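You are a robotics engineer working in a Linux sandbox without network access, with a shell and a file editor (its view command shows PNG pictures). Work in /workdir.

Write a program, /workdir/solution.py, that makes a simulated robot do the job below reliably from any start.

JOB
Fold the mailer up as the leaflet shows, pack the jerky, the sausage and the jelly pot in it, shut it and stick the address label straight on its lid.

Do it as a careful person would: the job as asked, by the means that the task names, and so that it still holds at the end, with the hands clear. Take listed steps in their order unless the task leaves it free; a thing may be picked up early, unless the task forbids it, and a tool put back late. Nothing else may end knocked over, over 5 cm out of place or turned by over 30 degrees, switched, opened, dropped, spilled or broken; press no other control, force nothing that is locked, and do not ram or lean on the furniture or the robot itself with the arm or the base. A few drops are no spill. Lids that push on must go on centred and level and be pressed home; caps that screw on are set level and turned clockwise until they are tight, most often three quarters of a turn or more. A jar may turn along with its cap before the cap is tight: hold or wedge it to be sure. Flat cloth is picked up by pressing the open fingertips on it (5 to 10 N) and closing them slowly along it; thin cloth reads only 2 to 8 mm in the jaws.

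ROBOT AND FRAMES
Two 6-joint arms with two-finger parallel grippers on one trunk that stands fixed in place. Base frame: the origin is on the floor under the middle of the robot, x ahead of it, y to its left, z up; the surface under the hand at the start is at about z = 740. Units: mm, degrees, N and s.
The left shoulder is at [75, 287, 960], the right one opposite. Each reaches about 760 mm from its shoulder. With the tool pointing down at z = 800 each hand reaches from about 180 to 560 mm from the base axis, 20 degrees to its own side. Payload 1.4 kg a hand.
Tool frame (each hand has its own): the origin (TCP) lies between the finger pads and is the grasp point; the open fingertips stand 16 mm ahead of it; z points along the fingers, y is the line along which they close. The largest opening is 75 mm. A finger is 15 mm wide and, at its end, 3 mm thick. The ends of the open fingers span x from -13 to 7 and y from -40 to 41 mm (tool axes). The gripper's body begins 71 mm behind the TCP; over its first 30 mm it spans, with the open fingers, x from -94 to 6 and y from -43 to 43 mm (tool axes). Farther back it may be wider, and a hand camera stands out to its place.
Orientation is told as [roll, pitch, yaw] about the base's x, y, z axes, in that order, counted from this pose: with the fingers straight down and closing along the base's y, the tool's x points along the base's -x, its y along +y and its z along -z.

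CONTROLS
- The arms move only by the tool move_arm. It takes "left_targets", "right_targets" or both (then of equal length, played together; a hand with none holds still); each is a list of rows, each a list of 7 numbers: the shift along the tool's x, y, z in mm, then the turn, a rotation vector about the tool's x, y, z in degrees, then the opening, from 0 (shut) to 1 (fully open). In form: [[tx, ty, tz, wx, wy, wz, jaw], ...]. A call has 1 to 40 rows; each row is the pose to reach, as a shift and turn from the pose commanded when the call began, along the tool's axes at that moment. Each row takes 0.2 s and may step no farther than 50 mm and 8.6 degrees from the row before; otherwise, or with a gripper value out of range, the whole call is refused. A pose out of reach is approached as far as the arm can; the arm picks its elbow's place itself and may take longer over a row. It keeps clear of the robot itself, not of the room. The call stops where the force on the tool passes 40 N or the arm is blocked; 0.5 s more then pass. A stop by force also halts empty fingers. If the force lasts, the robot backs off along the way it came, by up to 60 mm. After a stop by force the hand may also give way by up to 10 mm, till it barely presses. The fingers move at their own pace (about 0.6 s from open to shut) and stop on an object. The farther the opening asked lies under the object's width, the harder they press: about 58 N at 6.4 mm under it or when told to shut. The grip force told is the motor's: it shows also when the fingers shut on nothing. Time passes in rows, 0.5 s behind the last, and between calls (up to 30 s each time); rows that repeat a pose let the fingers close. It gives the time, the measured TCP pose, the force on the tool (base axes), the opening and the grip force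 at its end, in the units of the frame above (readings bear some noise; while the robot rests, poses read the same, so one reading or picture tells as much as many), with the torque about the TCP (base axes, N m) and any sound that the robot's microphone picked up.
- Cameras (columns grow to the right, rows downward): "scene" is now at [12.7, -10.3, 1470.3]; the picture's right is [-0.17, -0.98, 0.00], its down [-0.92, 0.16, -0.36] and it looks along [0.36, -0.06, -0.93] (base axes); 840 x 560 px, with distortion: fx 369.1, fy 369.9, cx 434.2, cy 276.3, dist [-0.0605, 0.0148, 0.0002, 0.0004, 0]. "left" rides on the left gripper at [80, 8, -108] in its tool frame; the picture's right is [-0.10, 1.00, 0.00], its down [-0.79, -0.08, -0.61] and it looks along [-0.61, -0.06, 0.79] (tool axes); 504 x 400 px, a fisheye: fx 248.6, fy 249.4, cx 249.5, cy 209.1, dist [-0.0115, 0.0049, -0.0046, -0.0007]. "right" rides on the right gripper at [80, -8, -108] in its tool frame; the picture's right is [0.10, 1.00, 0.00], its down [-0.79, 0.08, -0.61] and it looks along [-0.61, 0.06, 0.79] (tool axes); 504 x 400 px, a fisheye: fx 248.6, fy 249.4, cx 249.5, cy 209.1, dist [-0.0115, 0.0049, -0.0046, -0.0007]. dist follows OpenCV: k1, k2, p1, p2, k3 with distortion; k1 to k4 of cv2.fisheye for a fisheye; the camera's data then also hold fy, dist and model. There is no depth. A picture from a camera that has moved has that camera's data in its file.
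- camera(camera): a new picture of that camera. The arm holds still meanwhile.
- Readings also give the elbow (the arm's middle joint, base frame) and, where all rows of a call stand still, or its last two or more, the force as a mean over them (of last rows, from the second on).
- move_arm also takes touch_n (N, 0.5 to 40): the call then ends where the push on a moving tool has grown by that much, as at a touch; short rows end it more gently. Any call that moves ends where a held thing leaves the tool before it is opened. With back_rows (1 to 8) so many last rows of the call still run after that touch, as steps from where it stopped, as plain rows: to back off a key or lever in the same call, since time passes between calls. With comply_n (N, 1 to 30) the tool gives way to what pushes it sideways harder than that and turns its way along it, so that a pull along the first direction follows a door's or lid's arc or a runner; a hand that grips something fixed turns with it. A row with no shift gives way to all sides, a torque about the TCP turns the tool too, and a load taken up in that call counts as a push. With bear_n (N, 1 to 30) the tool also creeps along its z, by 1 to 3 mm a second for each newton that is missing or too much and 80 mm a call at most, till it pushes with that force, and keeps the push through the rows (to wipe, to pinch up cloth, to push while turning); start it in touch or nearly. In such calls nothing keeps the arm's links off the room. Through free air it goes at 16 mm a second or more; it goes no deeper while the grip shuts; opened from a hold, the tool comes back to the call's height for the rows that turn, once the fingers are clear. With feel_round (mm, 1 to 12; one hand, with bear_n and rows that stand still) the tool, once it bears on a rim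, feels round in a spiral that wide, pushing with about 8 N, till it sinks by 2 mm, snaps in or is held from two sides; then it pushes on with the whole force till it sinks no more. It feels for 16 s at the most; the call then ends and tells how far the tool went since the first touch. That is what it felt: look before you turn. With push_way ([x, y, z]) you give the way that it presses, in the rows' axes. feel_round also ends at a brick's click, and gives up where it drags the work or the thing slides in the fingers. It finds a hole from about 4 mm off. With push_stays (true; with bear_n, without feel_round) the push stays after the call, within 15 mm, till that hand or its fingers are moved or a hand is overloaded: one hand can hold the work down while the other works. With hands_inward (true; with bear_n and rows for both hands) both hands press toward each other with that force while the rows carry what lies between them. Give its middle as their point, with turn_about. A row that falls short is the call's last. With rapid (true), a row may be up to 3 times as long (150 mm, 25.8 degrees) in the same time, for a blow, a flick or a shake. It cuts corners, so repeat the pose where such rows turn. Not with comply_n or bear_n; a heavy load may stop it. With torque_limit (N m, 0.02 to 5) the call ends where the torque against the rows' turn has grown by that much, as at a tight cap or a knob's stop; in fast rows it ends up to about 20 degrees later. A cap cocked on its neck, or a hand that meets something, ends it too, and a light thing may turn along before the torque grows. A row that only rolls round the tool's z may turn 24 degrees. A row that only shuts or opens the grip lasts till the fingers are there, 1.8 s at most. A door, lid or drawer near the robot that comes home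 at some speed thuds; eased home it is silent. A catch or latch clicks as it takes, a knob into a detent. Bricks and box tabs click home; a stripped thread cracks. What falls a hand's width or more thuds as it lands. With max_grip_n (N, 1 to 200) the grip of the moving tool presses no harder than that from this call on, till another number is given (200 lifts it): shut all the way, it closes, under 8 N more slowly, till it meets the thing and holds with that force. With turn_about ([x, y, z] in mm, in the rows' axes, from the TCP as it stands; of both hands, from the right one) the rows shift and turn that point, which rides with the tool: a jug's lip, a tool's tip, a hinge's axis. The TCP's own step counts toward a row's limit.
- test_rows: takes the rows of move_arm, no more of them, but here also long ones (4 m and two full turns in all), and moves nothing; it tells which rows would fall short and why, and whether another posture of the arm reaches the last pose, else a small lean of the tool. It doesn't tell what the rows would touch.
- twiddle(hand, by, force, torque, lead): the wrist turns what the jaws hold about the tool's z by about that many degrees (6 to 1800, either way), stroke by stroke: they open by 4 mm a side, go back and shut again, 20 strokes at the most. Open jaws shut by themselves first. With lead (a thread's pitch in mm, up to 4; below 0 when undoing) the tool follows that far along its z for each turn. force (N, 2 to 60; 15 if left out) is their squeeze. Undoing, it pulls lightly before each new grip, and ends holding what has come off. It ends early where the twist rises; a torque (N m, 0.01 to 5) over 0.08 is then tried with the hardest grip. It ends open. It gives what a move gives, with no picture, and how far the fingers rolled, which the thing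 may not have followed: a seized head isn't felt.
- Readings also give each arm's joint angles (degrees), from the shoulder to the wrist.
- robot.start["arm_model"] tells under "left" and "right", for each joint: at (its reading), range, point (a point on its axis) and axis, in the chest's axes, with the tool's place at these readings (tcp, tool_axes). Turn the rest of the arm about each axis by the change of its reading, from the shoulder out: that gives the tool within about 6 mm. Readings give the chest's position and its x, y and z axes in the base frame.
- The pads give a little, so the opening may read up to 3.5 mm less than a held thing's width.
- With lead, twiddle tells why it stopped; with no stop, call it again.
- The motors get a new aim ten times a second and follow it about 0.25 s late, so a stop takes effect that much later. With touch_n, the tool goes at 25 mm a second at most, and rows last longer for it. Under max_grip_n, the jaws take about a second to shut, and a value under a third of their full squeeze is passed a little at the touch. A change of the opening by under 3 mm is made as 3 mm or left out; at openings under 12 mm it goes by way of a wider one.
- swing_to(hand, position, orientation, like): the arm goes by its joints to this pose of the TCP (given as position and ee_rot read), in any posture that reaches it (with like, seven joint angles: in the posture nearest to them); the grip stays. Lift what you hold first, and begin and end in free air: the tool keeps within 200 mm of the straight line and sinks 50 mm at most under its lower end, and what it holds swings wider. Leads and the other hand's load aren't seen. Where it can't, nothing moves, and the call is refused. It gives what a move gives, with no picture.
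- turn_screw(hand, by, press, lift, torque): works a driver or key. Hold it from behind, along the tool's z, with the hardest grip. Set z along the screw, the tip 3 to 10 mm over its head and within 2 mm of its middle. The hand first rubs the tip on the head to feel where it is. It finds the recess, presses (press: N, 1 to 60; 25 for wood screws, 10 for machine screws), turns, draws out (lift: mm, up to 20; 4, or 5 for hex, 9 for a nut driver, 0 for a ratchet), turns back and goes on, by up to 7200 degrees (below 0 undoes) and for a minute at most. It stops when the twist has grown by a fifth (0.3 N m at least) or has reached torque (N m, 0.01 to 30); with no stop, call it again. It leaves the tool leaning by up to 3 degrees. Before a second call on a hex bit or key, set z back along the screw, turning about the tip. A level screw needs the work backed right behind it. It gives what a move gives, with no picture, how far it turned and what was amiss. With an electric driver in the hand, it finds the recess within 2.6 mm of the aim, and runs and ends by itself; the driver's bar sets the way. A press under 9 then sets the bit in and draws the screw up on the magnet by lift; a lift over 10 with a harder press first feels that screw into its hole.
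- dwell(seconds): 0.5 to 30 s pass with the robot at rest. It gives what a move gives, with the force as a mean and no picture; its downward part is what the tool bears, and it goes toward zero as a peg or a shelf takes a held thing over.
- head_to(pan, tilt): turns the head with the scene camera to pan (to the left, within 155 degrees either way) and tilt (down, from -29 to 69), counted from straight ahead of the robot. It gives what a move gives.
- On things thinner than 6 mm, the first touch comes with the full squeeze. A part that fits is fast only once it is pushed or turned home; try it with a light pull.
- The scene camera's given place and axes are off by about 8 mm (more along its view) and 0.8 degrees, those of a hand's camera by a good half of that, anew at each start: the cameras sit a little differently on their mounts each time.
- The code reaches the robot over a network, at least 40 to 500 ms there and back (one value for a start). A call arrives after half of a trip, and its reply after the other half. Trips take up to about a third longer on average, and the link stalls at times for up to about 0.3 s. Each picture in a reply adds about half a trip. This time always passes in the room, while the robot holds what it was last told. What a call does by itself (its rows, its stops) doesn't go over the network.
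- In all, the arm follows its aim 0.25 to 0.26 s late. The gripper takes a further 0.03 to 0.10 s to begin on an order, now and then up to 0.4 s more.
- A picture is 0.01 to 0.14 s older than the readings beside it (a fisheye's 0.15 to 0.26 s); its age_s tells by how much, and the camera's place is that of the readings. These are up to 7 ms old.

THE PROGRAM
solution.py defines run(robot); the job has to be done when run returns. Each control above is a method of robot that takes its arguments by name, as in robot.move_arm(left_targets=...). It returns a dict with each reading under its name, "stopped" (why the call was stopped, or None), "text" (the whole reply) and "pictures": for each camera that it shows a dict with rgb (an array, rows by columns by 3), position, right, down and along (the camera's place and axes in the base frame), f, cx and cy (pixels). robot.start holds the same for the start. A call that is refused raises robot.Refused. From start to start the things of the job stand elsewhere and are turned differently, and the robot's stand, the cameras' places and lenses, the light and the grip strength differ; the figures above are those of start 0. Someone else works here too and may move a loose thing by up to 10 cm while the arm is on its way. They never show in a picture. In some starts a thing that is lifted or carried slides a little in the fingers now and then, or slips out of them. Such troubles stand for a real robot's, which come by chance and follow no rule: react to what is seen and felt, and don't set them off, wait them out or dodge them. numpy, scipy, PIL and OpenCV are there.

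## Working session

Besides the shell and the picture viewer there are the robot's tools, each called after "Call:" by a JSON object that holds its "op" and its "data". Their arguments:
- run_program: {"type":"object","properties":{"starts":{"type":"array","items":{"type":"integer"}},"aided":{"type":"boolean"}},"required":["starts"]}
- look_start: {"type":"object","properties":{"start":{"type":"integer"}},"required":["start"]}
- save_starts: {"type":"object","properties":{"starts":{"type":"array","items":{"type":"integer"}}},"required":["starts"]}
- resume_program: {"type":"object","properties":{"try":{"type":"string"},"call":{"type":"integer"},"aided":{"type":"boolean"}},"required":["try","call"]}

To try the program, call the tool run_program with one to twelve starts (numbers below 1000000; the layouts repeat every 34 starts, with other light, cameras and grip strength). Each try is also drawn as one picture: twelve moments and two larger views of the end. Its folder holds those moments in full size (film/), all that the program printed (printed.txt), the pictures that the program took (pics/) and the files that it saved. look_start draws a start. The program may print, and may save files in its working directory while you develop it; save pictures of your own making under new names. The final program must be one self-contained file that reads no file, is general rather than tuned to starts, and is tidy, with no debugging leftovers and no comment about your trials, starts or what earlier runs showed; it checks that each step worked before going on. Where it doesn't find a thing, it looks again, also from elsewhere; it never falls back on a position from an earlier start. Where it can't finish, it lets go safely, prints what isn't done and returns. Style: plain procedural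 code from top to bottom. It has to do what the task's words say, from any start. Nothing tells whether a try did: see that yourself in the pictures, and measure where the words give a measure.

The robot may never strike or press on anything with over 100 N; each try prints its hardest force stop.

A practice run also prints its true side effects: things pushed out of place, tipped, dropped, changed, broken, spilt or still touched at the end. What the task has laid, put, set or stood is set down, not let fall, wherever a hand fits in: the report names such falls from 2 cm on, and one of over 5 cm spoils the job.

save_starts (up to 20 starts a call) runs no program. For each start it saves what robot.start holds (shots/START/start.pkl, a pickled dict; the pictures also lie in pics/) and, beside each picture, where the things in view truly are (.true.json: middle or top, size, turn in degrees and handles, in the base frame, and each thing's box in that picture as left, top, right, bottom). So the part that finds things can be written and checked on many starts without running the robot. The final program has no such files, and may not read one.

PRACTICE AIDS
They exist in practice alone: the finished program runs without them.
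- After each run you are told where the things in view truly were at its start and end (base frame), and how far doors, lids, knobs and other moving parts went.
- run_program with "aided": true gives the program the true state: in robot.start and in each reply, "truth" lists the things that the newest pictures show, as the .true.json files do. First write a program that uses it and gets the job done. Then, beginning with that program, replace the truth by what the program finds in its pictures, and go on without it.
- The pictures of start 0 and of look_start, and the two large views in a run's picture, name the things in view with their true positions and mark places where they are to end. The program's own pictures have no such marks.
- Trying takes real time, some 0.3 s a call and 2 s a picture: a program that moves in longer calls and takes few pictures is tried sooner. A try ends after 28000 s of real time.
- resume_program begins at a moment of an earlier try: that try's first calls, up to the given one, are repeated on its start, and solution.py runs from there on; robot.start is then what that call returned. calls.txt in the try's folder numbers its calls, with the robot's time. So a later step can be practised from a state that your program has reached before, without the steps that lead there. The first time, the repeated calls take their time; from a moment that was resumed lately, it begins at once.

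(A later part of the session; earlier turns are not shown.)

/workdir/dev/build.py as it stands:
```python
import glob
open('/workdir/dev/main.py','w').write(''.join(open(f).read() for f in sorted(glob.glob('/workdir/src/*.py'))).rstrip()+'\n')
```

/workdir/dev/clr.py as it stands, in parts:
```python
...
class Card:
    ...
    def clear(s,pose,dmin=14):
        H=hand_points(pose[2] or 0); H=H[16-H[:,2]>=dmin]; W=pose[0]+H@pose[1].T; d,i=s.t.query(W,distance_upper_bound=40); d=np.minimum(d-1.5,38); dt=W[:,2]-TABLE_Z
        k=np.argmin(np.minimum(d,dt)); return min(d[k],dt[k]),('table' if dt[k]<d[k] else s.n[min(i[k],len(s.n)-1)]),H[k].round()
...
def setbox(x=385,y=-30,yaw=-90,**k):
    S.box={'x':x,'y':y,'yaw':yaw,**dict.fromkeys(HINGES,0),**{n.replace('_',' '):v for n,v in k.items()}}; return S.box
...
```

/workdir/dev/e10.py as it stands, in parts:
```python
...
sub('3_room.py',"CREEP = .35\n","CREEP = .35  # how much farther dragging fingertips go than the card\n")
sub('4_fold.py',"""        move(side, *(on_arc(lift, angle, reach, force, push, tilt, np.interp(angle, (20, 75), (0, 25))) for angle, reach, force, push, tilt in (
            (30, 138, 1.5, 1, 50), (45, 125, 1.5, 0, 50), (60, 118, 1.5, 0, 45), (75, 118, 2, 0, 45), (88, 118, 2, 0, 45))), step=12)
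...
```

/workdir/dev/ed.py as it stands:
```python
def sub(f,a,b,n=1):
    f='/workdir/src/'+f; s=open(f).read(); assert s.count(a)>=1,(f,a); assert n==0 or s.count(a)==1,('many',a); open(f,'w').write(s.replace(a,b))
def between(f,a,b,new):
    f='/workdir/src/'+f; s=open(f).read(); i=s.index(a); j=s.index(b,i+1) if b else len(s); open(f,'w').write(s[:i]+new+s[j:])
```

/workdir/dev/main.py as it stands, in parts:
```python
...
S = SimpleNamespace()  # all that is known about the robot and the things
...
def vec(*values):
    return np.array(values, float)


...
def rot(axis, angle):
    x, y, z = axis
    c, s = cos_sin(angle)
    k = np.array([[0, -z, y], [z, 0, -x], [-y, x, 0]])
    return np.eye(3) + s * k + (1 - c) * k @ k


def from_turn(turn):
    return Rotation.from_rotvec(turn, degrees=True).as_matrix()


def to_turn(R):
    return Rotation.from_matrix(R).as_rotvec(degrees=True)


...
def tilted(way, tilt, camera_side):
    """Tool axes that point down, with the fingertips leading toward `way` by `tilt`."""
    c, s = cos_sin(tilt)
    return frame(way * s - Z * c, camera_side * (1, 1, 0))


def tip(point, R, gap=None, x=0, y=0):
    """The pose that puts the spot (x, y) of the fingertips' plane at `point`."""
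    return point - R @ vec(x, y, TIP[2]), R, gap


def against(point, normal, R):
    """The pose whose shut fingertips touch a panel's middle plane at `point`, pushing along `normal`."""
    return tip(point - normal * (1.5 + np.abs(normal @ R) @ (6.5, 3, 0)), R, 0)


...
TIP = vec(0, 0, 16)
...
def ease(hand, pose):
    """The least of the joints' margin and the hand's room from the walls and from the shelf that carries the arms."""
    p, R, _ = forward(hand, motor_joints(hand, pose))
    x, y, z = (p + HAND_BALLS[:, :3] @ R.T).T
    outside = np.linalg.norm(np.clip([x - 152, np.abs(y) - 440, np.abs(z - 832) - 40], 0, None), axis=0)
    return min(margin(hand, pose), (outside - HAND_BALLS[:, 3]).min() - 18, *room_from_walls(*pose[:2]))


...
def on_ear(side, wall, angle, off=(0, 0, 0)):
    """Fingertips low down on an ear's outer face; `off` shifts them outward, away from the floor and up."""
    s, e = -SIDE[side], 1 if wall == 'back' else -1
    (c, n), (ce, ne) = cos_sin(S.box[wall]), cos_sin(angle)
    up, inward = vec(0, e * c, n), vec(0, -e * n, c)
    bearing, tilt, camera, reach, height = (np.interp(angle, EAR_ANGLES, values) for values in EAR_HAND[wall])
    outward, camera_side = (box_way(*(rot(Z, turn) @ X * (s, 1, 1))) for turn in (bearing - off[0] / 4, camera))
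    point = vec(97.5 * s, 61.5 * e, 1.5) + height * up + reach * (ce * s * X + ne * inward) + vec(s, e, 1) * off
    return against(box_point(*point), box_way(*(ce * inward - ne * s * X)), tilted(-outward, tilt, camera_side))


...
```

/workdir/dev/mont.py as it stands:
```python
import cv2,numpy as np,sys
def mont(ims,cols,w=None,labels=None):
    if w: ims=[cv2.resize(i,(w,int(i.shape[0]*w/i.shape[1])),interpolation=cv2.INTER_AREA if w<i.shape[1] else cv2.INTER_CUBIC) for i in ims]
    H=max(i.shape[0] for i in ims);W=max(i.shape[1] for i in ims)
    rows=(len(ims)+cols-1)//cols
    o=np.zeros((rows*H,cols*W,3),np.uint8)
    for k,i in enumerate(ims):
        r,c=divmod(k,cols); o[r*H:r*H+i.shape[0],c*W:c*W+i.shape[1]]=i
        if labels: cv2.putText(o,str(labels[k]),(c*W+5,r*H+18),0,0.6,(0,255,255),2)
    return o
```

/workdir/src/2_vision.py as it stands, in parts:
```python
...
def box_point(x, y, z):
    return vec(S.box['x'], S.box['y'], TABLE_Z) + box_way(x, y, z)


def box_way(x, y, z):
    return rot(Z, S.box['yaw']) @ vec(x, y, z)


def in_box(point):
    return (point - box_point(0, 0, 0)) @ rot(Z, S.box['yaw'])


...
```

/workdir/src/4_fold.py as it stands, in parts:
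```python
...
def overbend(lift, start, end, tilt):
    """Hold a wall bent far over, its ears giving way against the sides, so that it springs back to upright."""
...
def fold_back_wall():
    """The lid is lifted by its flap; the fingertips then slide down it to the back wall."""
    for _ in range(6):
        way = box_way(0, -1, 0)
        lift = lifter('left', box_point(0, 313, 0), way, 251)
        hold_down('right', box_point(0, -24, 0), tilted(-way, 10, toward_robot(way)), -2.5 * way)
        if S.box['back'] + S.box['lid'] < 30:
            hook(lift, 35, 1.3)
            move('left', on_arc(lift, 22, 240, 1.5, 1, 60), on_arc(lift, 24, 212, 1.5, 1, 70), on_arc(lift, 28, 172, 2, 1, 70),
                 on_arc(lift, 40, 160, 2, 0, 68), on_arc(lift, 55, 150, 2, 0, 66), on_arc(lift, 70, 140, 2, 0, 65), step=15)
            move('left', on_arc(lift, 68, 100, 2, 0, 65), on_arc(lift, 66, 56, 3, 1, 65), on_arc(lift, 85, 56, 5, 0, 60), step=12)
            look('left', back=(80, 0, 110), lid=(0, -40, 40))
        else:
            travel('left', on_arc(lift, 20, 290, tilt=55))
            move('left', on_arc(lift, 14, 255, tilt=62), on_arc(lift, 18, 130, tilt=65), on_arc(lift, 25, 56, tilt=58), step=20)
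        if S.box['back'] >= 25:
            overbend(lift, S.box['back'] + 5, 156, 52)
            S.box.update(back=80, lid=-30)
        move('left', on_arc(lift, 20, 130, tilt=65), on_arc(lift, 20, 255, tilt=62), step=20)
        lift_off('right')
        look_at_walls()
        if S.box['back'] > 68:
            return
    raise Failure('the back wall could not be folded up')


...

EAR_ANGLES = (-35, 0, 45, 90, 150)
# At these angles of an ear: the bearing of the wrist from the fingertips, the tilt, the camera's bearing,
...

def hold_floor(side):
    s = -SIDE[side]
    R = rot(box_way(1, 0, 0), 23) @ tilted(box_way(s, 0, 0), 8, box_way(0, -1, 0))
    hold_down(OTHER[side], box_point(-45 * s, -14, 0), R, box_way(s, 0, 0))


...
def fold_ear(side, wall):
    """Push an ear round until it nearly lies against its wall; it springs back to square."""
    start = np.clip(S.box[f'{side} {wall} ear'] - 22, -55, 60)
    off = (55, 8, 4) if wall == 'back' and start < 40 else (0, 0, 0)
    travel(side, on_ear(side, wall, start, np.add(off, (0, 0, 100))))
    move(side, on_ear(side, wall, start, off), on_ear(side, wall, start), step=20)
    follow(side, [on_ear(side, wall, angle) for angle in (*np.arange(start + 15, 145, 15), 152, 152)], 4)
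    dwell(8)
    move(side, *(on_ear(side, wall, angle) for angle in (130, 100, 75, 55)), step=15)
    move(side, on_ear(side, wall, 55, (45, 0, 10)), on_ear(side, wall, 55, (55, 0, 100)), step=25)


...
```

View /workdir/runs/117_start58/film.png

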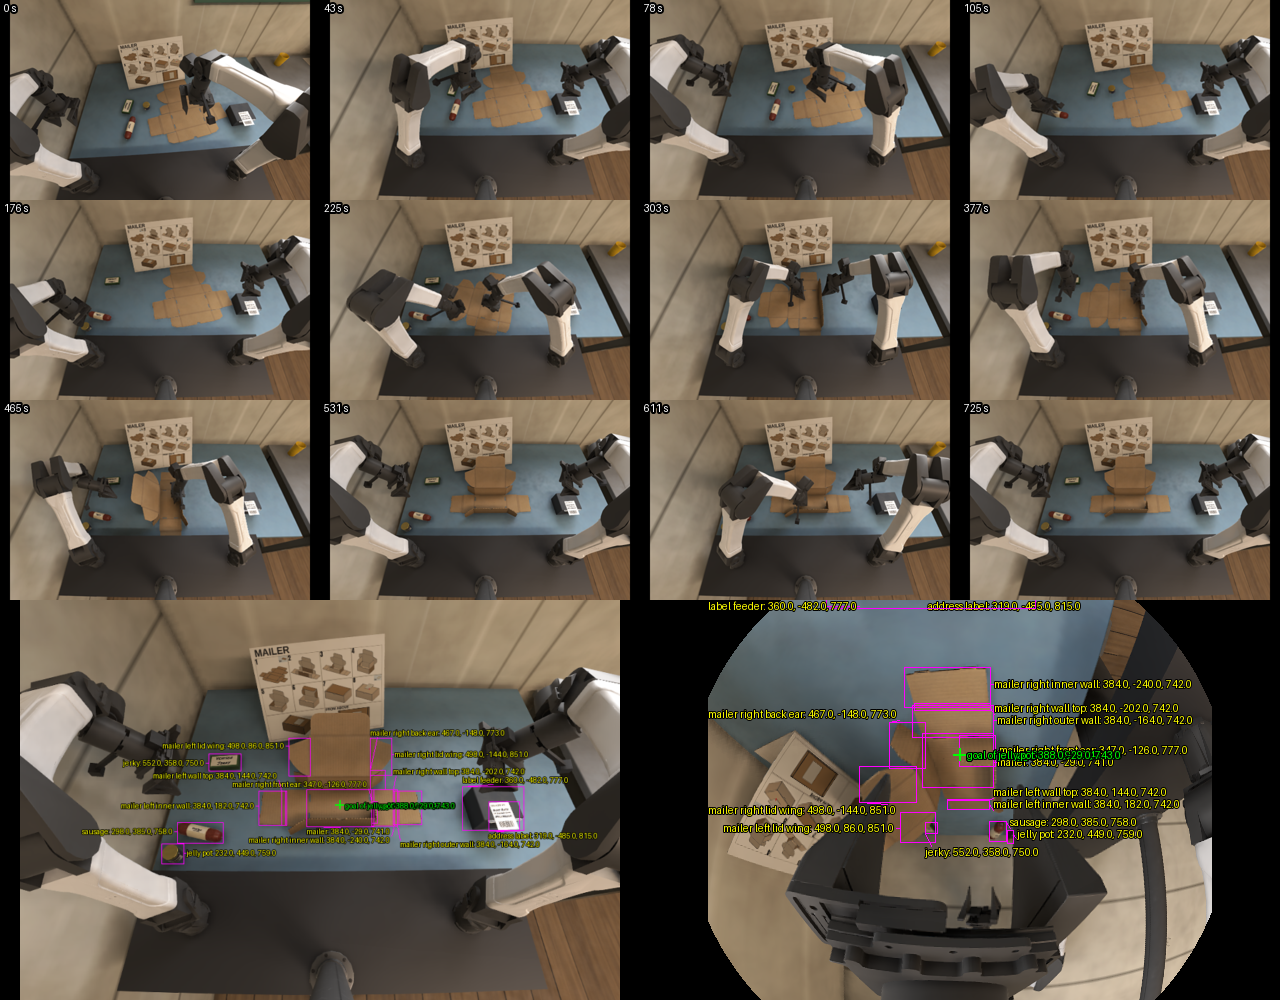

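```bash
cd /workdir/dev; cat > t60.py <<'EOF'
from clr import *
S.walls=vec(750,600)
def seg(a,b,n=10): return [(a[0]+(b[0]-a[0])*t, a[1]@from_turn(t*to_turn(a[1].T@b[1])),0) for t in np.linspace(0,1,n)]
for side in ('right',):
  for back,lid,ear in ((84,-42,-38),(84,-42,-33),(80,-35,-28),(78,-25,-20),(84,-45,-44)):
    setbox(front=85,back=back,lid=lid,**{side+'_back_ear':ear,side+'_front_ear':88})
    C=Card(S.box); start=np.clip(ear-22,-55,60); off=(55,8,4)
    P=[on_ear(side,'back',start,np.add(off,(0,0,100))),on_ear(side,'back',start,off),on_ear(side,'back',start)]
    print(back,lid,ear)
    for a,b in zip(P,P[1:]):
        r=[C.clear(p,0) for p in seg(a,b)]
        print('  ',' '.join(f'{c:.0f}{n[-3:]}' for c,n,_ in r), min(r,key=lambda x:x[0])[2])
    print('  ',in_box(P[1][0]+P[1][1]@TIP),in_box(P[2][0]+P[2][1]@TIP))
EOF
python t60.py; cd ..; python dev/v.py 117_start58 -i 415,417,438,440 -k 2 -w 600
```

```text
84 -42 -38
   18ing 17ing 20ing 27ing 33ear 26ear 23ear 23ear 23ble 12ble [ 7. -3. 16.]
   12ble 11ble 11ble 5ear 0ear -1ear -1ear -1ear -1ear -1ear [  8.   0. -12.]
   [170.1 107.2  14.6] [114.4  99.6  10.6]
84 -42 -33
   18ing 17ing 20ing 27ing 30ear 24ear 21ear 21ear 21ear 12ble [ 7. -3. 16.]
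   12ble 11ble 9ear 3ear -0ear -1ear -1ear -1ear -0ear -1ear [8. 5. 4.]
   [170.1 107.2  14.6] [114.4  99.6  10.6]
80 -35 -28
   21ing 20ing 25ing 32ing 30ear 24ear 21ear 21ear 20ble 9ble [ 7. -3. 16.]
   9ble 9ble 8ble 5ear 2ear 1ear -0ear -0ear -1ear -0ing [  9.  10. -20.]
   [173.1 106.1  12.2] [117.5  98.6   8.2]
78 -25 -20
   25ing 26ing 31ing 38ear 31ear 25ear 23ear 23ear 20ble 9ble [ 7. -3. 16.]
   9ble 8ble 8ble 7ble 7ear 5ear 3ear 2ear 1ear 0ear [  9.  14. -30.]
   [177.6 103.4  11.6] [122.1  95.9   7.5]
84 -45 -44
   19ing 17ing 19ing 25ing 33ing 30ear 27ear 27ear 23ble 12ble [ 7. -3. 16.]
   12ble 11ble 11ble 9ear 3ear -0ear -1ear -1ear -1ear -1ear [ 3. -4.  8.]
   [170.1 107.2  14.6] [114.4  99.6  10.6]
/workdir/runs/117_start58 034l 039r 043r 047r 051r 054r 058r 062r 064s 065s 066s 067s 068s 072l 085l 089l 098l 102l 115l 119l 132l 135s 137l 139r 145s 147l 149r 155s 157l 159r 165s 167l 169r 175s 177l 179r 224s 226r 258s 260l 262r 303s 305l 338s 340l 342r 352s 354l 356r 365s 367l 369r 415s 417r 438s 440r 461s 463r 484s 486r
```

View /workdir/dev/a.png

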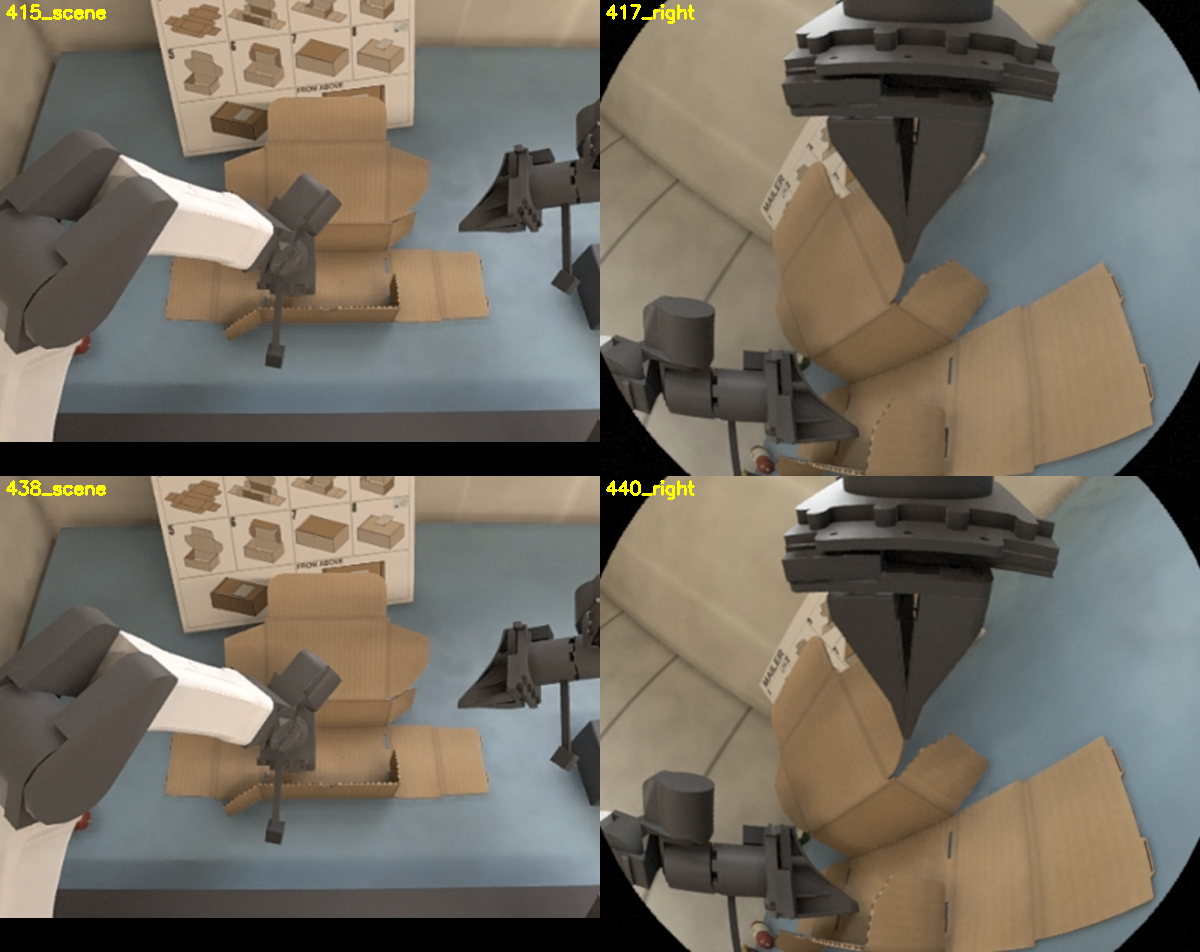

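```bash
cd /workdir/dev; cat > t61.py <<'EOF'
from clr import *
S.walls=vec(750,600)
def seg(a,b,n=7): return [(a[0]+(b[0]-a[0])*t, a[1]@from_turn(t*to_turn(a[1].T@b[1])),0) for t in np.linspace(0,1,n)]
for side,y in (('right',-30),('right',70),('left',-30)):
  for back,lid,ear,est in ((84,-42,-40,-40),(84,-42,-40,-25),(84,-42,-33,-33),(80,-35,-28,-28),(78,-25,-20,-35),(76,-45,-35,-35),(84,-45,-46,-46),(78,-20,-10,-10)):
    setbox(x=390,y=y,front=85,back=back,lid=lid,**{side+'_back_ear':ear,side+'_front_ear':88})
    C=Card(S.box); start=np.clip(est-22,-55,60); b=np.interp(start,(-50,-20),(26,0))
    P=[on_ear(side,'back',start,(55,8+b,104)),on_ear(side,'back',start,(55,8+b,4)),on_ear(side,'back',start,(12,b,2)),on_ear(side,'back',start+15)]
    print(side,back,lid,ear,est,'ease',[round(ease(side,p)) for p in P],end=' ')
    for a,b in zip(P,P[1:]):
        r=[C.clear(p,0) for p in seg(a,b)]
        print('|',' '.join(f'{c:.0f}{n[-3:-2]}' for c,n,_ in r),end=' ')
    print(in_box(P[2][0]+P[2][1]@TIP))
EOF
python t61.py
```

```text
right 84 -42 -40 -40 ease [5, 10, -25, 6] | 18i 23i 33i 37e 33e 28b 12b | 12b 11b 11b 11b 11b 10b 10b | 10b 9i 6e 1e -0e -1e -1e [126.6 125.5  12.6]
right 84 -42 -40 -25 ease [8, 13, -11, 9] | 22i 25i 33i 38n 34e 28b 12b | 12b 12b 11b 11b 11b 11b 10b | 10b 6e 2e 0e -1e -1e -1e [131.3 120.5  12.8]
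right 84 -42 -33 -33 ease [5, 10, -25, 6] | 18i 23i 33i 38e 34e 28b 12b | 12b 11b 11b 11b 11b 10b 10b | 10b 9i 8i 6i 2e -1e -1e [126.6 125.5  12.6]
right 80 -35 -28 -28 ease [6, 10, -22, 7] | 21i 26i 35i 38e 34e 26b 9b | 9b 9b 9b 8b 8b 8b 8b | 8b 8b 7b 7e 2e -1e -1e [129.7 124.5  10.2]
right 78 -25 -20 -35 ease [5, 10, -26, 5] | 22i 29i 38n 38n 37e 24b 8b | 8b 7b 7b 7b 7b 6b 6b | 6b 6b 6b 6b 6b 4e -1e [126.7 126.2   8.6]
right 76 -45 -35 -35 ease [5, 10, -26, 5] | 18i 18i 25i 34e 29e 23b 6b | 6b 6b 6b 5b 5b 5b 5b | 5b 5b 3i 1e -1e -1i -1e [126.8 126.3   7.2]
right 84 -45 -46 -46 ease [5, 10, -25, 6] | 17i 21i 30i 38n 34e 28b 12b | 12b 11b 11b 11b 11b 10b 9i | 9i 6e 2e 0e -1e -1e -1e [126.6 125.5  12.6]
right 78 -20 -10 -10 ease [19, 23, 7, 14] | 29i 34i 38n 34e 31e 26b 9b | 9b 9b 9b 9b 8b 8b 8b | 8b 8b 8b 7e 4e 1e -0e [139.3 101.6  10.5]
right 84 -42 -40 -40 ease [18, 21, -7, 11] | 18i 23i 33i 37e 33e 28b 12b | 12b 11b 11b 11b 11b 10b 10b | 10b 9i 6e 1e -0e -1e -1e [126.6 125.5  12.6]
right 84 -42 -40 -25 ease [20, 24, -1, 14] | 22i 25i 33i 38n 34e 28b 12b | 12b 12b 11b 11b 11b 11b 10b | 10b 6e 2e 0e -1e -1e -1e [131.3 120.5  12.8]
right 84 -42 -33 -33 ease [18, 21, -7, 11] | 18i 23i 33i 38e 34e 28b 12b | 12b 11b 11b 11b 11b 10b 10b | 10b 9i 8i 6i 2e -1e -1e [126.6 125.5  12.6]
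right 80 -35 -28 -28 ease [18, 22, -5, 12] | 21i 26i 35i 38e 34e 26b 9b | 9b 9b 9b 8b 8b 8b 8b | 8b 8b 7b 7e 2e -1e -1e [129.7 124.5  10.2]
right 78 -25 -20 -35 ease [18, 21, -8, 10] | 22i 29i 38n 38n 37e 24b 8b | 8b 7b 7b 7b 7b 6b 6b | 6b 6b 6b 6b 6b 4e -1e [126.7 126.2   8.6]
right 76 -45 -35 -35 ease [18, 21, -8, 10] | 18i 18i 25i 34e 29e 23b 6b | 6b 6b 6b 5b 5b 5b 5b | 5b 5b 3i 1e -1e -1i -1e [126.8 126.3   7.2]
right 84 -45 -46 -46 ease [18, 21, -7, 11] | 17i 21i 30i 38n 34e 28b 12b | 12b 11b 11b 11b 11b 10b 9i | 9i 6e 2e 0e -1e -1e -1e [126.6 125.5  12.6]
right 78 -20 -10 -10 ease [30, 33, 14, 19] | 29i 34i 38n 34e 31e 26b 9b | 9b 9b 9b 9b 8b 8b 8b | 8b 8b 8b 7e 4e 1e -0e [139.3 101.6  10.5]
left 84 -42 -40 -40 ease [15, 19, -8, 10] | 18i 23i 33i 37e 33e 28b 12b | 12b 11b 11b 11b 11b 10b 10b | 10b 9i 6e 1e -0e -1e -1e [-126.6  125.5   12.6]
left 84 -42 -40 -25 ease [17, 21, -2, 13] | 22i 25i 33i 38n 34e 28b 12b | 12b 12b 11b 11b 11b 11b 10b | 10b 6e 1e -1e -0e -1e -1e [-131.3  120.5   12.8]
left 84 -42 -33 -33 ease [15, 19, -8, 10] | 18i 23i 33i 38e 34e 28b 12b | 12b 11b 11b 11b 11b 10b 10b | 10b 9i 8i 6i 2e -1e -1e [-126.6  125.5   12.6]
left 80 -35 -28 -28 ease [15, 19, -7, 11] | 21i 26i 35i 38e 34e 26b 9b | 9b 9b 9b 8b 8b 8b 8b | 8b 8b 7b 7e 2e -1e -1e [-129.7  124.5   10.2]
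left 78 -25 -20 -35 ease [15, 18, -9, 10] | 22i 29i 38n 38n 37e 24b 8b | 8b 7b 7b 7b 7b 6b 6b | 6b 6b 6b 6b 6b 4e -1e [-126.7  126.2    8.6]
left 76 -45 -35 -35 ease [15, 18, -9, 10] | 18i 18i 25i 34e 29e 23b 6b | 6b 6b 6b 5b 5b 5b 5b | 5b 5b 3i 1e -1e -1i -1e [-126.8  126.3    7.2]
left 84 -45 -46 -46 ease [15, 19, -8, 10] | 17i 21i 30i 38n 34e 28b 12b | 12b 11b 11b 11b 11b 10b 9i | 9i 6e 1e -1e -1e -1e -1e [-126.6  125.5   12.6]
left 78 -20 -10 -10 ease [27, 30, 13, 19] | 29i 34i 38n 34e 31e 26b 9b | 9b 9b 9b 9b 8b 8b 8b | 8b 8b 8b 7e 4e 1e -0e [-139.3  101.6   10.5]
```

```bash
cd /workdir/dev; cat > t62.py <<'EOF'
from clr import *
S.walls=vec(750,600)
side='right'; s=1
cards=[]
for back,lid,ear in ((84,-42,-40),(79,-38,-33)):
    setbox(x=392,y=-35,front=85,back=back,lid=lid,**{side+'_back_ear':ear,side+'_front_ear':88}); cards.append(Card(S.box))
def pose(x,y,z,b,t,c):
    o,cs=(box_way(*(rot(Z,u)@X*(s,1,1))) for u in (b,c)); return tip(box_point(x*s,y,z),tilted(-o,t,cs),0)
def score(v,x=129,pr=0):
    y,z,b,t,c=v; P=[pose(x+d,y,z,b,t,c) for d in (0,10,20,35)]
    e=ease(side,P[0]); cl=[min((C.clear(p,0) for C in cards),key=lambda r:r[0]) for p in P]
    if pr: print(x,np.round(v),round(e,1),[(round(a,1),n) for a,n,_ in cl])
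    return min(e+4,min(a for a,_,_ in cl))
rng=np.random.default_rng(0)
for x in (126,132):
    best=vec(118,13,-5,53,-80); bs=score(best,x)
    for k in range(500):
        v=best+rng.normal(size=5)*vec(4,2,6,5,10)*rng.choice([.3,1]); v[1]=np.clip(v[1],11,22); sc=score(v,x)
        if sc>bs: best,bs=v,sc
    score(best,x,1)
for v in ((120,14,-5,53,-80),(122,14,-8,58,-80),(118,14,0,58,-80),(122,14,-10,53,-80),(122,14,-5,53,-100),(122,14,-5,50,-120)): score(vec(*v),129,1)
EOF
time python t62.py
```

```text
126 [128.  17.  -3.  57. -81.] 20.4 [(np.float64(13.7), 'table'), (np.float64(13.7), 'table'), (np.float64(13.7), 'table'), (np.float64(13.7), 'table')]
132 [139.  22.  -4.  57. -82.] 16.4 [(np.float64(18.5), 'table'), (np.float64(18.5), 'table'), (np.float64(18.5), 'table'), (np.float64(18.5), 'table')]
129 [120.  14.  -5.  53. -80.] 29.4 [(np.float64(5.5), np.str_('right back ear')), (np.float64(8.4), np.str_('right back ear')), (np.float64(10.7), 'table'), (np.float64(10.7), 'table')]
129 [122.  14.  -8.  58. -80.] 30.4 [(np.float64(6.9), np.str_('right back ear')), (np.float64(9.1), 'table'), (np.float64(9.1), 'table'), (np.float64(9.1), 'table')]
129 [118.  14.   0.  58. -80.] 17.5 [(np.float64(5.8), np.str_('right back ear')), (np.float64(7.4), np.str_('right back ear')), (np.float64(9.0), 'table'), (np.float64(9.0), 'table')]
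129 [122.  14. -10.  53. -80.] 35.9 [(np.float64(5.1), np.str_('right back ear')), (np.float64(9.4), np.str_('right back ear')), (np.float64(10.5), 'table'), (np.float64(10.5), 'table')]
129 [ 122.   14.   -5.   53. -100.] 27.7 [(np.float64(8.6), np.str_('right back ear')), (np.float64(11.0), np.str_('right back ear')), (np.float64(11.5), 'table'), (np.float64(11.5), 'table')]
129 [ 122.   14.   -5.   50. -120.] 28.2 [(np.float64(5.2), 'table'), (np.float64(5.2), 'table'), (np.float64(5.2), 'table'), (np.float64(5.2), 'table')]
real	0m11.857s
user	0m11.970s
sys	0m0.072s
```

```bash
cd /workdir/dev; cat > e11.py <<'EOF'
from ed import *
between('4_fold.py',"EAR_ANGLES = ","def hold_floor",'''EAR_ANGLES = (-60, -35, 0, 45, 90, 150)
# At these angles of an ear: the bearing of the wrist from the fingertips, the tilt, the camera's bearing,
# and how far from the hinge and how high the fingertips touch.
EAR_HAND = {'front': ((-58, -58, -58, -42, -22, -10), (20, 20, 39, 45, 52, 55), (-15, -15, -35, -55, -70, -80),
                      [43] * 6, [13] * 6),
            'back': ((-3, 9, 11, 4, -25, -40), (55, 53, 53, 55, 56, 61), (-80, -80, -77, -80, -110, -128),
                     (68, 42, 39, 40, 39, 36), (17, 14, 13, 13, 13, 25))}


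''')
sub('4_fold.py',"""    start = np.clip(S.box[f'{side} {wall} ear'] - 22, -55, 60)
""","""    angle = S.box[f'{side} {wall} ear']
    start = min(angle - 22, 60) if angle > -10 else -60
""")
sub('4_fold.py',"overbend(lift, S.box['back'] + 5, 156, 52)","overbend(lift, S.box['back'] + 5, 153, 52)")
EOF
python e11.py; python build.py; cat > t61.py <<'EOF'
from clr import *
S.walls=vec(750,600)
def seg(a,b,n=6): return [(a[0]+(b[0]-a[0])*t, a[1]@from_turn(t*to_turn(a[1].T@b[1])),0) for t in np.linspace(0,1,n)]
for side,y in (('right',-35),('left',-30)):
  for back,lid,ear,est in ((84,-42,-40,-40),(84,-42,-33,-33),(80,-35,-28,-28),(78,-25,-20,-35),(76,-45,-35,-35),(84,-45,-46,-46),(78,-20,-12,-9),(88,-5,-38,-38),(88,10,-38,-38)):
    setbox(x=392,y=y,front=85,back=back,lid=lid,**{side+'_back_ear':ear,side+'_front_ear':88})
    C=Card(S.box); start=min(est-22,60) if est>-10 else -60
    P=[on_ear(side,'back',start,(55,8,104)),on_ear(side,'back',start,(55,8,4)),on_ear(side,'back',start),on_ear(side,'back',start+15),on_ear(side,'back',start+30)]
    print(side,back,lid,ear,est,'ease',[round(ease(side,p)) for p in P],end=' ')
    for a,b in zip(P[:3],P[1:]):
        r=[C.clear(p,0) for p in seg(a,b)]
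        print('|',' '.join(f'{c:.0f}{n[-3:-2]}' for c,n,_ in r),end=' ')
    print(*(in_box(p[0]+p[1]@TIP).round() for p in P[2:]))
for side,y in (('right',-35),('left',-30)):
  for x in (372,392):
    setbox(x=x,y=y,front=85,back=84,lid=-40,**{side+'_back_ear':-35,side+'_front_ear':-35}); C=Card(S.box)
    P=[on_ear(side,'front',-60,(0,0,100)),on_ear(side,'front',-60)]
    print([round(ease(side,p)) for p in P],[round(C.clear(p,0)[0]) for p in seg(*P)])
EOF
python t61.py
```

```text
right 84 -42 -40 -40 ease [34, 34, 23, 16, 13] | 28i 33i 38n 38n 32b 12b | 12b 11b 11b 10b 9b 9b | 9b 8e 4e 1e -1e -1e [126. 125.  12.] [129. 105.  12.] [130.  90.  12.]
right 84 -42 -33 -33 ease [34, 34, 23, 16, 13] | 28i 33i 38n 38n 32b 12b | 12b 11b 11b 10b 9b 9b | 9b 9b 9e 6e 3e -0e [126. 125.  12.] [129. 105.  12.] [130.  90.  12.]
right 80 -35 -28 -28 ease [34, 34, 22, 16, 13] | 29i 35i 38n 38n 28b 8b | 8b 7b 6b 6b 5b 4b | 4b 5b 5b 6b 5e 2e [126. 125.   8.] [129. 106.   9.] [130.  91.  10.]
right 78 -25 -20 -35 ease [34, 34, 22, 16, 13] | 32i 38n 38n 38n 25b 5b | 5b 5b 4b 3b 3b 2b | 2b 3b 3b 4b 4b 5b [126. 125.   5.] [130. 106.   8.] [130.  91.   9.]
right 76 -45 -35 -35 ease [34, 34, 22, 16, 13] | 30i 29i 38n 38n 23b 3b | 3b 3b 2b 1b 1b -0b | -0b 1b 1b 2b -0e -1e [127. 126.   3.] [130. 106.   6.] [130.  91.   8.]
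right 84 -45 -46 -46 ease [34, 34, 23, 16, 13] | 28i 32i 38n 38n 32b 12b | 12b 11b 11b 10b 9b 7e | 7e 4e 1e -1e -0e -0e [126. 125.  12.] [129. 105.  12.] [130.  90.  12.]
right 78 -20 -12 -9 ease [24, 31, 13, 16, 19] | 31i 36i 38e 28e 29e 10b | 10b 9b 9b 8b 5e 3e | 3e 1e -0e -1e -0e -1e [129.  92.   9.] [134.  83.  11.] [136.  73.  12.]
right 88 -5 -38 -38 ease [34, 34, 23, 17, 14] | 38n 38n 38n 38n 36b 16b | 16b 16b 15b 14b 14b 13b | 13b 10e 7e 4e 1e -1e [126. 124.  16.] [129. 104.  15.] [129.  90.  14.]
right 88 10 -38 -38 ease [34, 34, 23, 17, 14] | 38n 38n 38n 38n 36b 16b | 16b 16b 15b 14b 14b 13b | 13b 10e 7e 4e 1e -1e [126. 124.  16.] [129. 104.  15.] [129.  90.  14.]
left 84 -42 -40 -40 ease [36, 36, 28, 22, 19] | 28i 33i 38n 38n 32b 12b | 12b 11b 11b 10b 9b 9b | 9b 8e 4e 1e -1e -1e [-126.  125.   12.] [-129.  105.   12.] [-130.   90.   12.]
left 84 -42 -33 -33 ease [36, 36, 28, 22, 19] | 28i 33i 38n 38n 32b 12b | 12b 11b 11b 10b 9b 9b | 9b 9b 9e 6e 3e -0e [-126.  125.   12.] [-129.  105.   12.] [-130.   90.   12.]
left 80 -35 -28 -28 ease [36, 36, 27, 22, 18] | 29i 35i 38n 38n 28b 8b | 8b 7b 6b 6b 5b 4b | 4b 5b 5b 6b 5e 2e [-126.  125.    8.] [-129.  106.    9.] [-130.   91.   10.]
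left 78 -25 -20 -35 ease [36, 36, 27, 22, 18] | 32i 38n 38n 38n 25b 5b | 5b 5b 4b 3b 3b 2b | 2b 3b 3b 4b 4b 5b [-126.  125.    5.] [-130.  106.    8.] [-130.   91.    9.]
left 76 -45 -35 -35 ease [36, 36, 27, 21, 18] | 30i 29i 38n 38n 23b 3b | 3b 3b 2b 1b 1b -0b | -0b 1b 1b 2e -1e -1e [-127.  126.    3.] [-130.  106.    6.] [-130.   91.    8.]
left 84 -45 -46 -46 ease [36, 36, 28, 22, 19] | 28i 32i 38n 38n 32b 12b | 12b 11b 11b 10b 9b 7e | 7e 4e 1e -1e -0e -1e [-126.  125.   12.] [-129.  105.   12.] [-130.   90.   12.]
left 78 -20 -12 -9 ease [35, 35, 18, 21, 24] | 31i 36i 38e 28e 29e 10b | 10b 9b 9b 8b 5e 3e | 3e 1e -0e -0e -0e -1e [-129.   92.    9.] [-134.   83.   11.] [-136.   73.   12.]
left 88 -5 -38 -38 ease [36, 36, 28, 23, 19] | 38n 38n 38n 38n 36b 16b | 16b 16b 15b 14b 14b 13b | 13b 10e 7e 4e 1e -1e [-126.  124.   16.] [-129.  104.   15.] [-129.   90.   14.]
left 88 10 -38 -38 ease [36, 36, 28, 23, 19] | 38n 38n 38n 38n 36b 16b | 16b 16b 15b 14b 14b 13b | 13b 10e 7e 4e 1e -1e [-126.  124.   16.] [-129.  104.   15.] [-129.   90.   14.]
[33, 21] [38, 29, 16, 15, 14, 8]
[38, 28] [38, 29, 16, 15, 14, 8]
[34, 21] [38, 29, 16, 15, 14, 8]
[49, 40] [38, 29, 16, 15, 14, 8]
```

```bash
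cd /workdir/dev; cat > e12.py <<'EOF'
from ed import *
sub('4_fold.py',"(68, 42, 39, 40, 39, 36), (17, 14, 13, 13, 13, 25))}","(68, 42, 39, 40, 39, 36), (13, 13, 13, 13, 13, 25))}")
sub('4_fold.py',"""    point = vec(97.5 * s, 61.5 * e, 1.5) + height * up + reach * (ce * s * X + ne * inward) + vec(s, e, 1) * off
    return against(box_point(*point), box_way(*(ce * inward - ne * s * X)), tilted(-outward, tilt, camera_side))
""","""    x, y, z = vec(97.5 * s, 61.5 * e, 1.5) + height * up + reach * (ce * s * X + ne * inward)
    point = box_point(*(vec(x, y, max(z, 13)) + vec(s, e, 1) * off))
    return against(point, box_way(*(ce * inward - ne * s * X)), tilted(-outward, tilt, camera_side))
""")
EOF
python e12.py; python build.py; python t61.py | head -9; cd ..; cp dev/main.py solution.py; cp dev/main.py dev/final_v2.py
```

```text
right 84 -42 -40 -40 ease [34, 34, 23, 17, 13] | 28i 33i 38n 38n 33b 13b | 13b 12b 11b 11b 10b 9b | 9b 7e 4e 1e -0e -1e [126. 124.  13.] [129. 105.  12.] [130.  90.  12.]
right 84 -42 -33 -33 ease [34, 34, 23, 17, 13] | 28i 33i 38n 38n 33b 13b | 13b 12b 11b 11b 10b 9b | 9b 10b 9e 6e 2e -0e [126. 124.  13.] [129. 105.  12.] [130.  90.  12.]
right 80 -35 -28 -28 ease [34, 34, 23, 16, 13] | 28i 33i 38n 38n 33b 13b | 13b 12b 11b 11b 10b 9b | 9b 9b 9e 7e 4e 1e [126. 125.  12.] [129. 105.  12.] [130.  91.  12.]
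right 78 -25 -20 -35 ease [34, 34, 23, 16, 13] | 30i 36i 38n 38n 33b 13b | 13b 12b 11b 10b 10b 9b | 9b 9b 9b 9b 8e 6e [126. 125.  12.] [130. 105.  12.] [130.  91.  12.]
right 76 -45 -35 -35 ease [34, 34, 23, 16, 13] | 33i 28i 34i 38n 32b 12b | 12b 12b 11b 10b 10b 7e | 7e 5e 2e 0e -1e -0e [127. 125.  12.] [130. 105.  12.] [130.  91.  11.]
right 84 -45 -46 -46 ease [34, 34, 23, 17, 13] | 28i 31i 38n 38n 33b 13b | 13b 12b 11b 11b 10b 7e | 7e 4e 1e -1e -1e -1e [126. 124.  13.] [129. 105.  12.] [130.  90.  12.]
right 78 -20 -12 -9 ease [24, 31, 13, 16, 19] | 32i 35i 38n 29e 28e 12b | 12b 12b 11b 7e 5e 2e | 2e 1e -0e -1e -0e -1e [129.  92.  12.] [134.  83.  11.] [136.  73.  12.]
right 88 -5 -38 -38 ease [34, 34, 23, 17, 14] | 38n 38n 38n 38n 33b 13b | 13b 12b 12b 11b 10b 10b | 10b 10b 7e 4e 1e -0e [126. 124.  13.] [129. 104.  13.] [129.  90.  14.]
right 88 10 -38 -38 ease [34, 34, 23, 17, 14] | 38n 38n 38n 38n 33b 13b | 13b 12b 12b 11b 10b 10b | 10b 10b 7e 4e 1e -0e [126. 124.  13.] [129. 104.  13.] [129.  90.  14.]
```

Call:
{"op": "run_program", "data": {"starts": [68,69,71,73,75,77,92,96,99,100,108,123], "aided": false}}

```text
start 68: the program ran to its end; ended at 1615 s after 829 calls; force stops 0; side effects: none; picture: runs/118_start68/film.png
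truly, at the start (base frame, mm): mailer middle [303.0, -115.0, 741.0], turned -83.0 degrees; jerky middle [406.0, 179.0, 750.0], turned -115.0 degrees; mailer inside top [307.0, -114.0, 743.0], turned -83.0 degrees; sausage middle [240.0, 272.0, 758.0], turned -91.0 degrees; jelly pot middle [378.0, 363.0, 759.0], turned 141.0 degrees; address label middle [210.0, -449.0, 815.0], turned -73.0 degrees; mailer right back ear middle [412.0, -227.0, 741.0], turned to 0.0 degrees (shut 90.0, open 0.0); mailer right inner wall middle [329.0, -324.0, 741.0], turned to -0.0 degrees (shut 90.0, open 0.0); mailer right wall top middle [324.0, -287.0, 741.0], turned to -0.0 degrees (shut 90.0, open 0.0); mailer right outer wall middle [320.0, -249.0, 741.0], turned to 0.0 degrees (shut 90.0, open 0.0); mailer left inner wall middle [277.0, 94.0, 741.0], turned to 0.0 degrees (shut 90.0, open 0.0); mailer left wall top middle [282.0, 57.0, 741.0], turned to 0.0 degrees (shut 90.0, open 0.0); mailer right lid wing middle [507.0, -206.0, 741.0], turned to 0.0 degrees (shut 90.0, open 0.0); mailer left back ear middle [381.0, 21.0, 742.0], turned to 0.0 degrees (shut 90.0, open 0.0); label feeder middle [249.0, -437.0, 777.0], turned -73.0 degrees; mailer left outer wall middle [286.0, 20.0, 741.0], turned to 0.0 degrees (shut 90.0, open 0.0)
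truly, at the end (base frame, mm): address label middle [466.0, -54.0, 810.0], turned -88.0 degrees; label feeder middle [249.0, -437.0, 777.0], turned -73.0 degrees; mailer right wall top middle [471.0, -126.0, 810.0], turned to 94.4 degrees (shut 90.0, open 0.0); mailer right outer wall middle [471.0, -130.0, 776.0], turned to 89.6 degrees (shut 90.0, open 0.0); mailer right inner wall middle [471.0, -123.0, 776.0], turned to 85.0 degrees (shut 90.0, open 0.0); mailer left wall top middle [461.0, 69.0, 810.0], turned to 94.6 degrees (shut 90.0, open 0.0); mailer left outer wall middle [460.0, 72.0, 776.0], turned to 89.6 degrees (shut 90.0, open 0.0); mailer left inner wall middle [461.0, 65.0, 776.0], turned to 84.8 degrees (shut 90.0, open 0.0); mailer front wall middle [404.0, -32.0, 776.0], turned to 89.6 degrees (shut 90.0, open 0.0); mailer lid middle [467.0, -29.0, 808.0], turned to 91.5 degrees (shut 90.0, open 0.0); leaflet middle [748.0, 322.0, 873.0], turned -93.0 degrees; mailer back wall middle [527.0, -26.0, 776.0], turned to 90.7 degrees (shut 90.0, open 0.0)
truly, parts that move: mailer right back ear turns from 90 (shut) to 0 (open) degrees: 0 at the start, -69.3 to 150.5 on the way, 89.6 at the end; mailer right inner wall turns from 90 (shut) to 0 (open) degrees: -0 at the start, -0 to 111 on the way, 85 at the end; mailer right wall top turns from 90 (shut) to 0 (open) degrees: -0 at the start, -0 to 98.5 on the way, 94.4 at the end; mailer right outer wall turns from 90 (shut) to 0 (open) degrees: 0 at the start, 0 to 90.3 on the way, 89.6 at the end; mailer left inner wall turns from 90 (shut) to 0 (open) degrees: 0 at the start, 0 to 105.4 on the way, 84.8 at the end; mailer left wall top turns from 90 (shut) to 0 (open) degrees: 0 at the start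, 0 to 99 on the way, 94.6 at the end; mailer right lid wing turns from 90 (shut) to 0 (open) degrees: 0 at the start, 0 to 117 on the way, 89.1 at the end; mailer left back ear turns from 90 (shut) to 0 (open) degrees: 0 at the start, -69.3 to 157.9 on the way, 89.6 at the end
The mailer is folded, packed, shut and labelled.

start 69: the program ran to its end; ended at 1371 s after 755 calls; force stops 0; side effects: none; picture: runs/118_start69/film.png
truly, at the start (base frame, mm): mailer middle [407.0, -67.0, 741.0], turned -122.0 degrees; jerky middle [589.0, 204.0, 750.0], turned -125.0 degrees; mailer inside top [410.0, -69.0, 743.0], turned -122.0 degrees; sausage middle [308.0, 225.0, 758.0], turned 81.0 degrees; jelly pot middle [452.0, 274.0, 759.0], turned -110.0 degrees; address label middle [477.0, -474.0, 815.0], turned -83.0 degrees; mailer right outer wall middle [335.0, -181.0, 741.0], turned to 0.0 degrees (shut 90.0, open 0.0); mailer right wall top middle [315.0, -213.0, 741.0], turned to 0.0 degrees (shut 90.0, open 0.0); mailer right back ear middle [421.0, -223.0, 741.0], turned to 0.0 degrees (shut 90.0, open 0.0); mailer right inner wall middle [295.0, -245.0, 741.0], turned to 0.0 degrees (shut 90.0, open 0.0); mailer right front ear middle [260.0, -122.0, 741.0], turned to -0.0 degrees (shut 90.0, open 0.0); mailer back wall middle [488.0, -118.0, 741.0], turned to -0.0 degrees (shut 90.0, open 0.0); mailer front wall middle [326.0, -16.0, 741.0], turned to 0.0 degrees (shut 90.0, open 0.0); mailer right lid wing middle [507.0, -266.0, 741.0], turned to 0.0 degrees (shut 90.0, open 0.0); mailer left front ear middle [394.0, 90.0, 741.0], turned to -0.0 degrees (shut 90.0, open 0.0); mailer lid middle [568.0, -168.0, 741.0], turned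 to -0.0 degrees (shut 90.0, open 0.0)
truly, at the end (base frame, mm): address label middle [479.0, -54.0, 810.0], turned -88.0 degrees; label feeder middle [517.0, -470.0, 777.0], turned -83.0 degrees; mailer right wall top middle [481.0, -126.0, 810.0], turned to 94.6 degrees (shut 90.0, open 0.0); mailer right outer wall middle [481.0, -129.0, 776.0], turned to 89.6 degrees (shut 90.0, open 0.0); mailer right inner wall middle [481.0, -122.0, 776.0], turned to 84.8 degrees (shut 90.0, open 0.0); mailer left wall top middle [474.0, 69.0, 810.0], turned to 94.7 degrees (shut 90.0, open 0.0); mailer left outer wall middle [474.0, 73.0, 776.0], turned to 89.6 degrees (shut 90.0, open 0.0); mailer left inner wall middle [474.0, 66.0, 776.0], turned to 84.7 degrees (shut 90.0, open 0.0); mailer front wall middle [416.0, -31.0, 776.0], turned to 89.5 degrees (shut 90.0, open 0.0); mailer lid middle [478.0, -28.0, 808.0], turned to 91.5 degrees (shut 90.0, open 0.0); mailer back wall middle [538.0, -26.0, 776.0], turned to 90.8 degrees (shut 90.0, open 0.0)
truly, parts that move: mailer right outer wall turns from 90 (shut) to 0 (open) degrees: 0 at the start, 0 to 90.3 on the way, 89.6 at the end; mailer right wall top turns from 90 (shut) to 0 (open) degrees: 0 at the start, 0 to 99.3 on the way, 94.6 at the end; mailer right back ear turns from 90 (shut) to 0 (open) degrees: 0 at the start, -44.8 to 149.7 on the way, 89.5 at the end; mailer right inner wall turns from 90 (shut) to 0 (open) degrees: 0 at the start, 0 to 106.2 on the way, 84.8 at the end; mailer right front ear turns from 90 (shut) to 0 (open) degrees: -0 at the start, -39.5 to 151 on the way, 89.5 at the end; mailer back wall turns from 90 (shut) to 0 (open) degrees: -0 at the start, -0 to 151.1 on the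 way, 90.8 at the end; mailer front wall turns from 90 (shut) to 0 (open) degrees: 0 at the start, 0 to 149.7 on the way, 89.5 at the end; mailer right lid wing turns from 90 (shut) to 0 (open) degrees: 0 at the start, 0 to 117.1 on the way, 89.1 at the end
The mailer is folded, packed, shut and labelled.

start 71: the program ran to its end; ended at 1339 s after 765 calls; force stops 0; side effects: none; picture: runs/118_start71/film.png
truly, at the start (base frame, mm): mailer middle [406.0, -239.0, 741.0], turned -20.0 degrees; jerky middle [511.0, 150.0, 750.0], turned 166.0 degrees; mailer inside top [408.0, -235.0, 743.0], turned -20.0 degrees; sausage middle [257.0, 82.0, 758.0], turned 158.0 degrees; jelly pot middle [482.0, 385.0, 759.0], turned 62.0 degrees; address label middle [361.0, -466.0, 815.0], turned -121.0 degrees; mailer left outer wall middle [279.0, -193.0, 741.0], turned to 0.0 degrees (shut 90.0, open 0.0); mailer left wall top middle [243.0, -180.0, 741.0], turned to 0.0 degrees (shut 90.0, open 0.0); mailer left back ear middle [321.0, -108.0, 741.0], turned to 0.0 degrees (shut 90.0, open 0.0); mailer left inner wall middle [208.0, -168.0, 741.0], turned to 0.0 degrees (shut 90.0, open 0.0); mailer left front ear middle [257.0, -286.0, 741.0], turned to -0.0 degrees (shut 90.0, open 0.0); mailer back wall middle [439.0, -149.0, 741.0], turned to -0.0 degrees (shut 90.0, open 0.0); mailer left lid wing middle [363.0, -20.0, 741.0], turned to 0.0 degrees (shut 90.0, open 0.0); mailer front wall middle [374.0, -329.0, 741.0], turned to 0.0 degrees (shut 90.0, open 0.0); mailer lid middle [471.0, -60.0, 741.0], turned to -0.0 degrees (shut 90.0, open 0.0); mailer right back ear middle [556.0, -193.0, 741.0], turned to 0.0 degrees (shut 90.0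, open 0.0)
truly, at the end (base frame, mm): address label middle [478.0, -42.0, 810.0], turned -88.0 degrees; label feeder middle [396.0, -487.0, 777.0], turned -121.0 degrees; mailer right wall top middle [478.0, -114.0, 810.0], turned to 93.9 degrees (shut 90.0, open 0.0); mailer right outer wall middle [478.0, -118.0, 776.0], turned to 89.6 degrees (shut 90.0, open 0.0); mailer right inner wall middle [478.0, -111.0, 776.0], turned to 85.5 degrees (shut 90.0, open 0.0); mailer left wall top middle [469.0, 81.0, 810.0], turned to 94.6 degrees (shut 90.0, open 0.0); mailer left outer wall middle [469.0, 84.0, 776.0], turned to 89.6 degrees (shut 90.0, open 0.0); mailer left inner wall middle [470.0, 77.0, 776.0], turned to 84.8 degrees (shut 90.0, open 0.0); mailer front wall middle [412.0, -20.0, 776.0], turned to 89.6 degrees (shut 90.0, open 0.0); mailer lid middle [474.0, -17.0, 808.0], turned to 91.5 degrees (shut 90.0, open 0.0); mailer back wall middle [535.0, -14.0, 776.0], turned to 90.7 degrees (shut 90.0, open 0.0)
truly, parts that move: mailer left outer wall turns from 90 (shut) to 0 (open) degrees: 0 at the start, 0 to 90.3 on the way, 89.6 at the end; mailer left wall top turns from 90 (shut) to 0 (open) degrees: 0 at the start, 0 to 99.2 on the way, 94.6 at the end; mailer left back ear turns from 90 (shut) to 0 (open) degrees: 0 at the start, -54.2 to 150.8 on the way, 89.5 at the end; mailer left inner wall turns from 90 (shut) to 0 (open) degrees: 0 at the start, 0 to 106.3 on the way, 84.8 at the end; mailer left front ear turns from 90 (shut) to 0 (open) degrees: -0 at the start, -54.4 to 153.4 on the way, 89.6 at the end; mailer back wall turns from 90 (shut) to 0 (open) degrees: -0 at the start, -0 to 153.7 on the way, 90.7 at the end; mailer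 left lid wing turns from 90 (shut) to 0 (open) degrees: 0 at the start, -0.2 to 116.8 on the way, 89.1 at the end; mailer front wall turns from 90 (shut) to 0 (open) degrees: 0 at the start, 0 to 153.8 on the way, 89.6 at the end
The mailer is folded, packed, shut and labelled.

start 73: the program ran to its end; ended at 1337 s after 720 calls; force stops 0; side effects: none; picture: runs/118_start73/film.png
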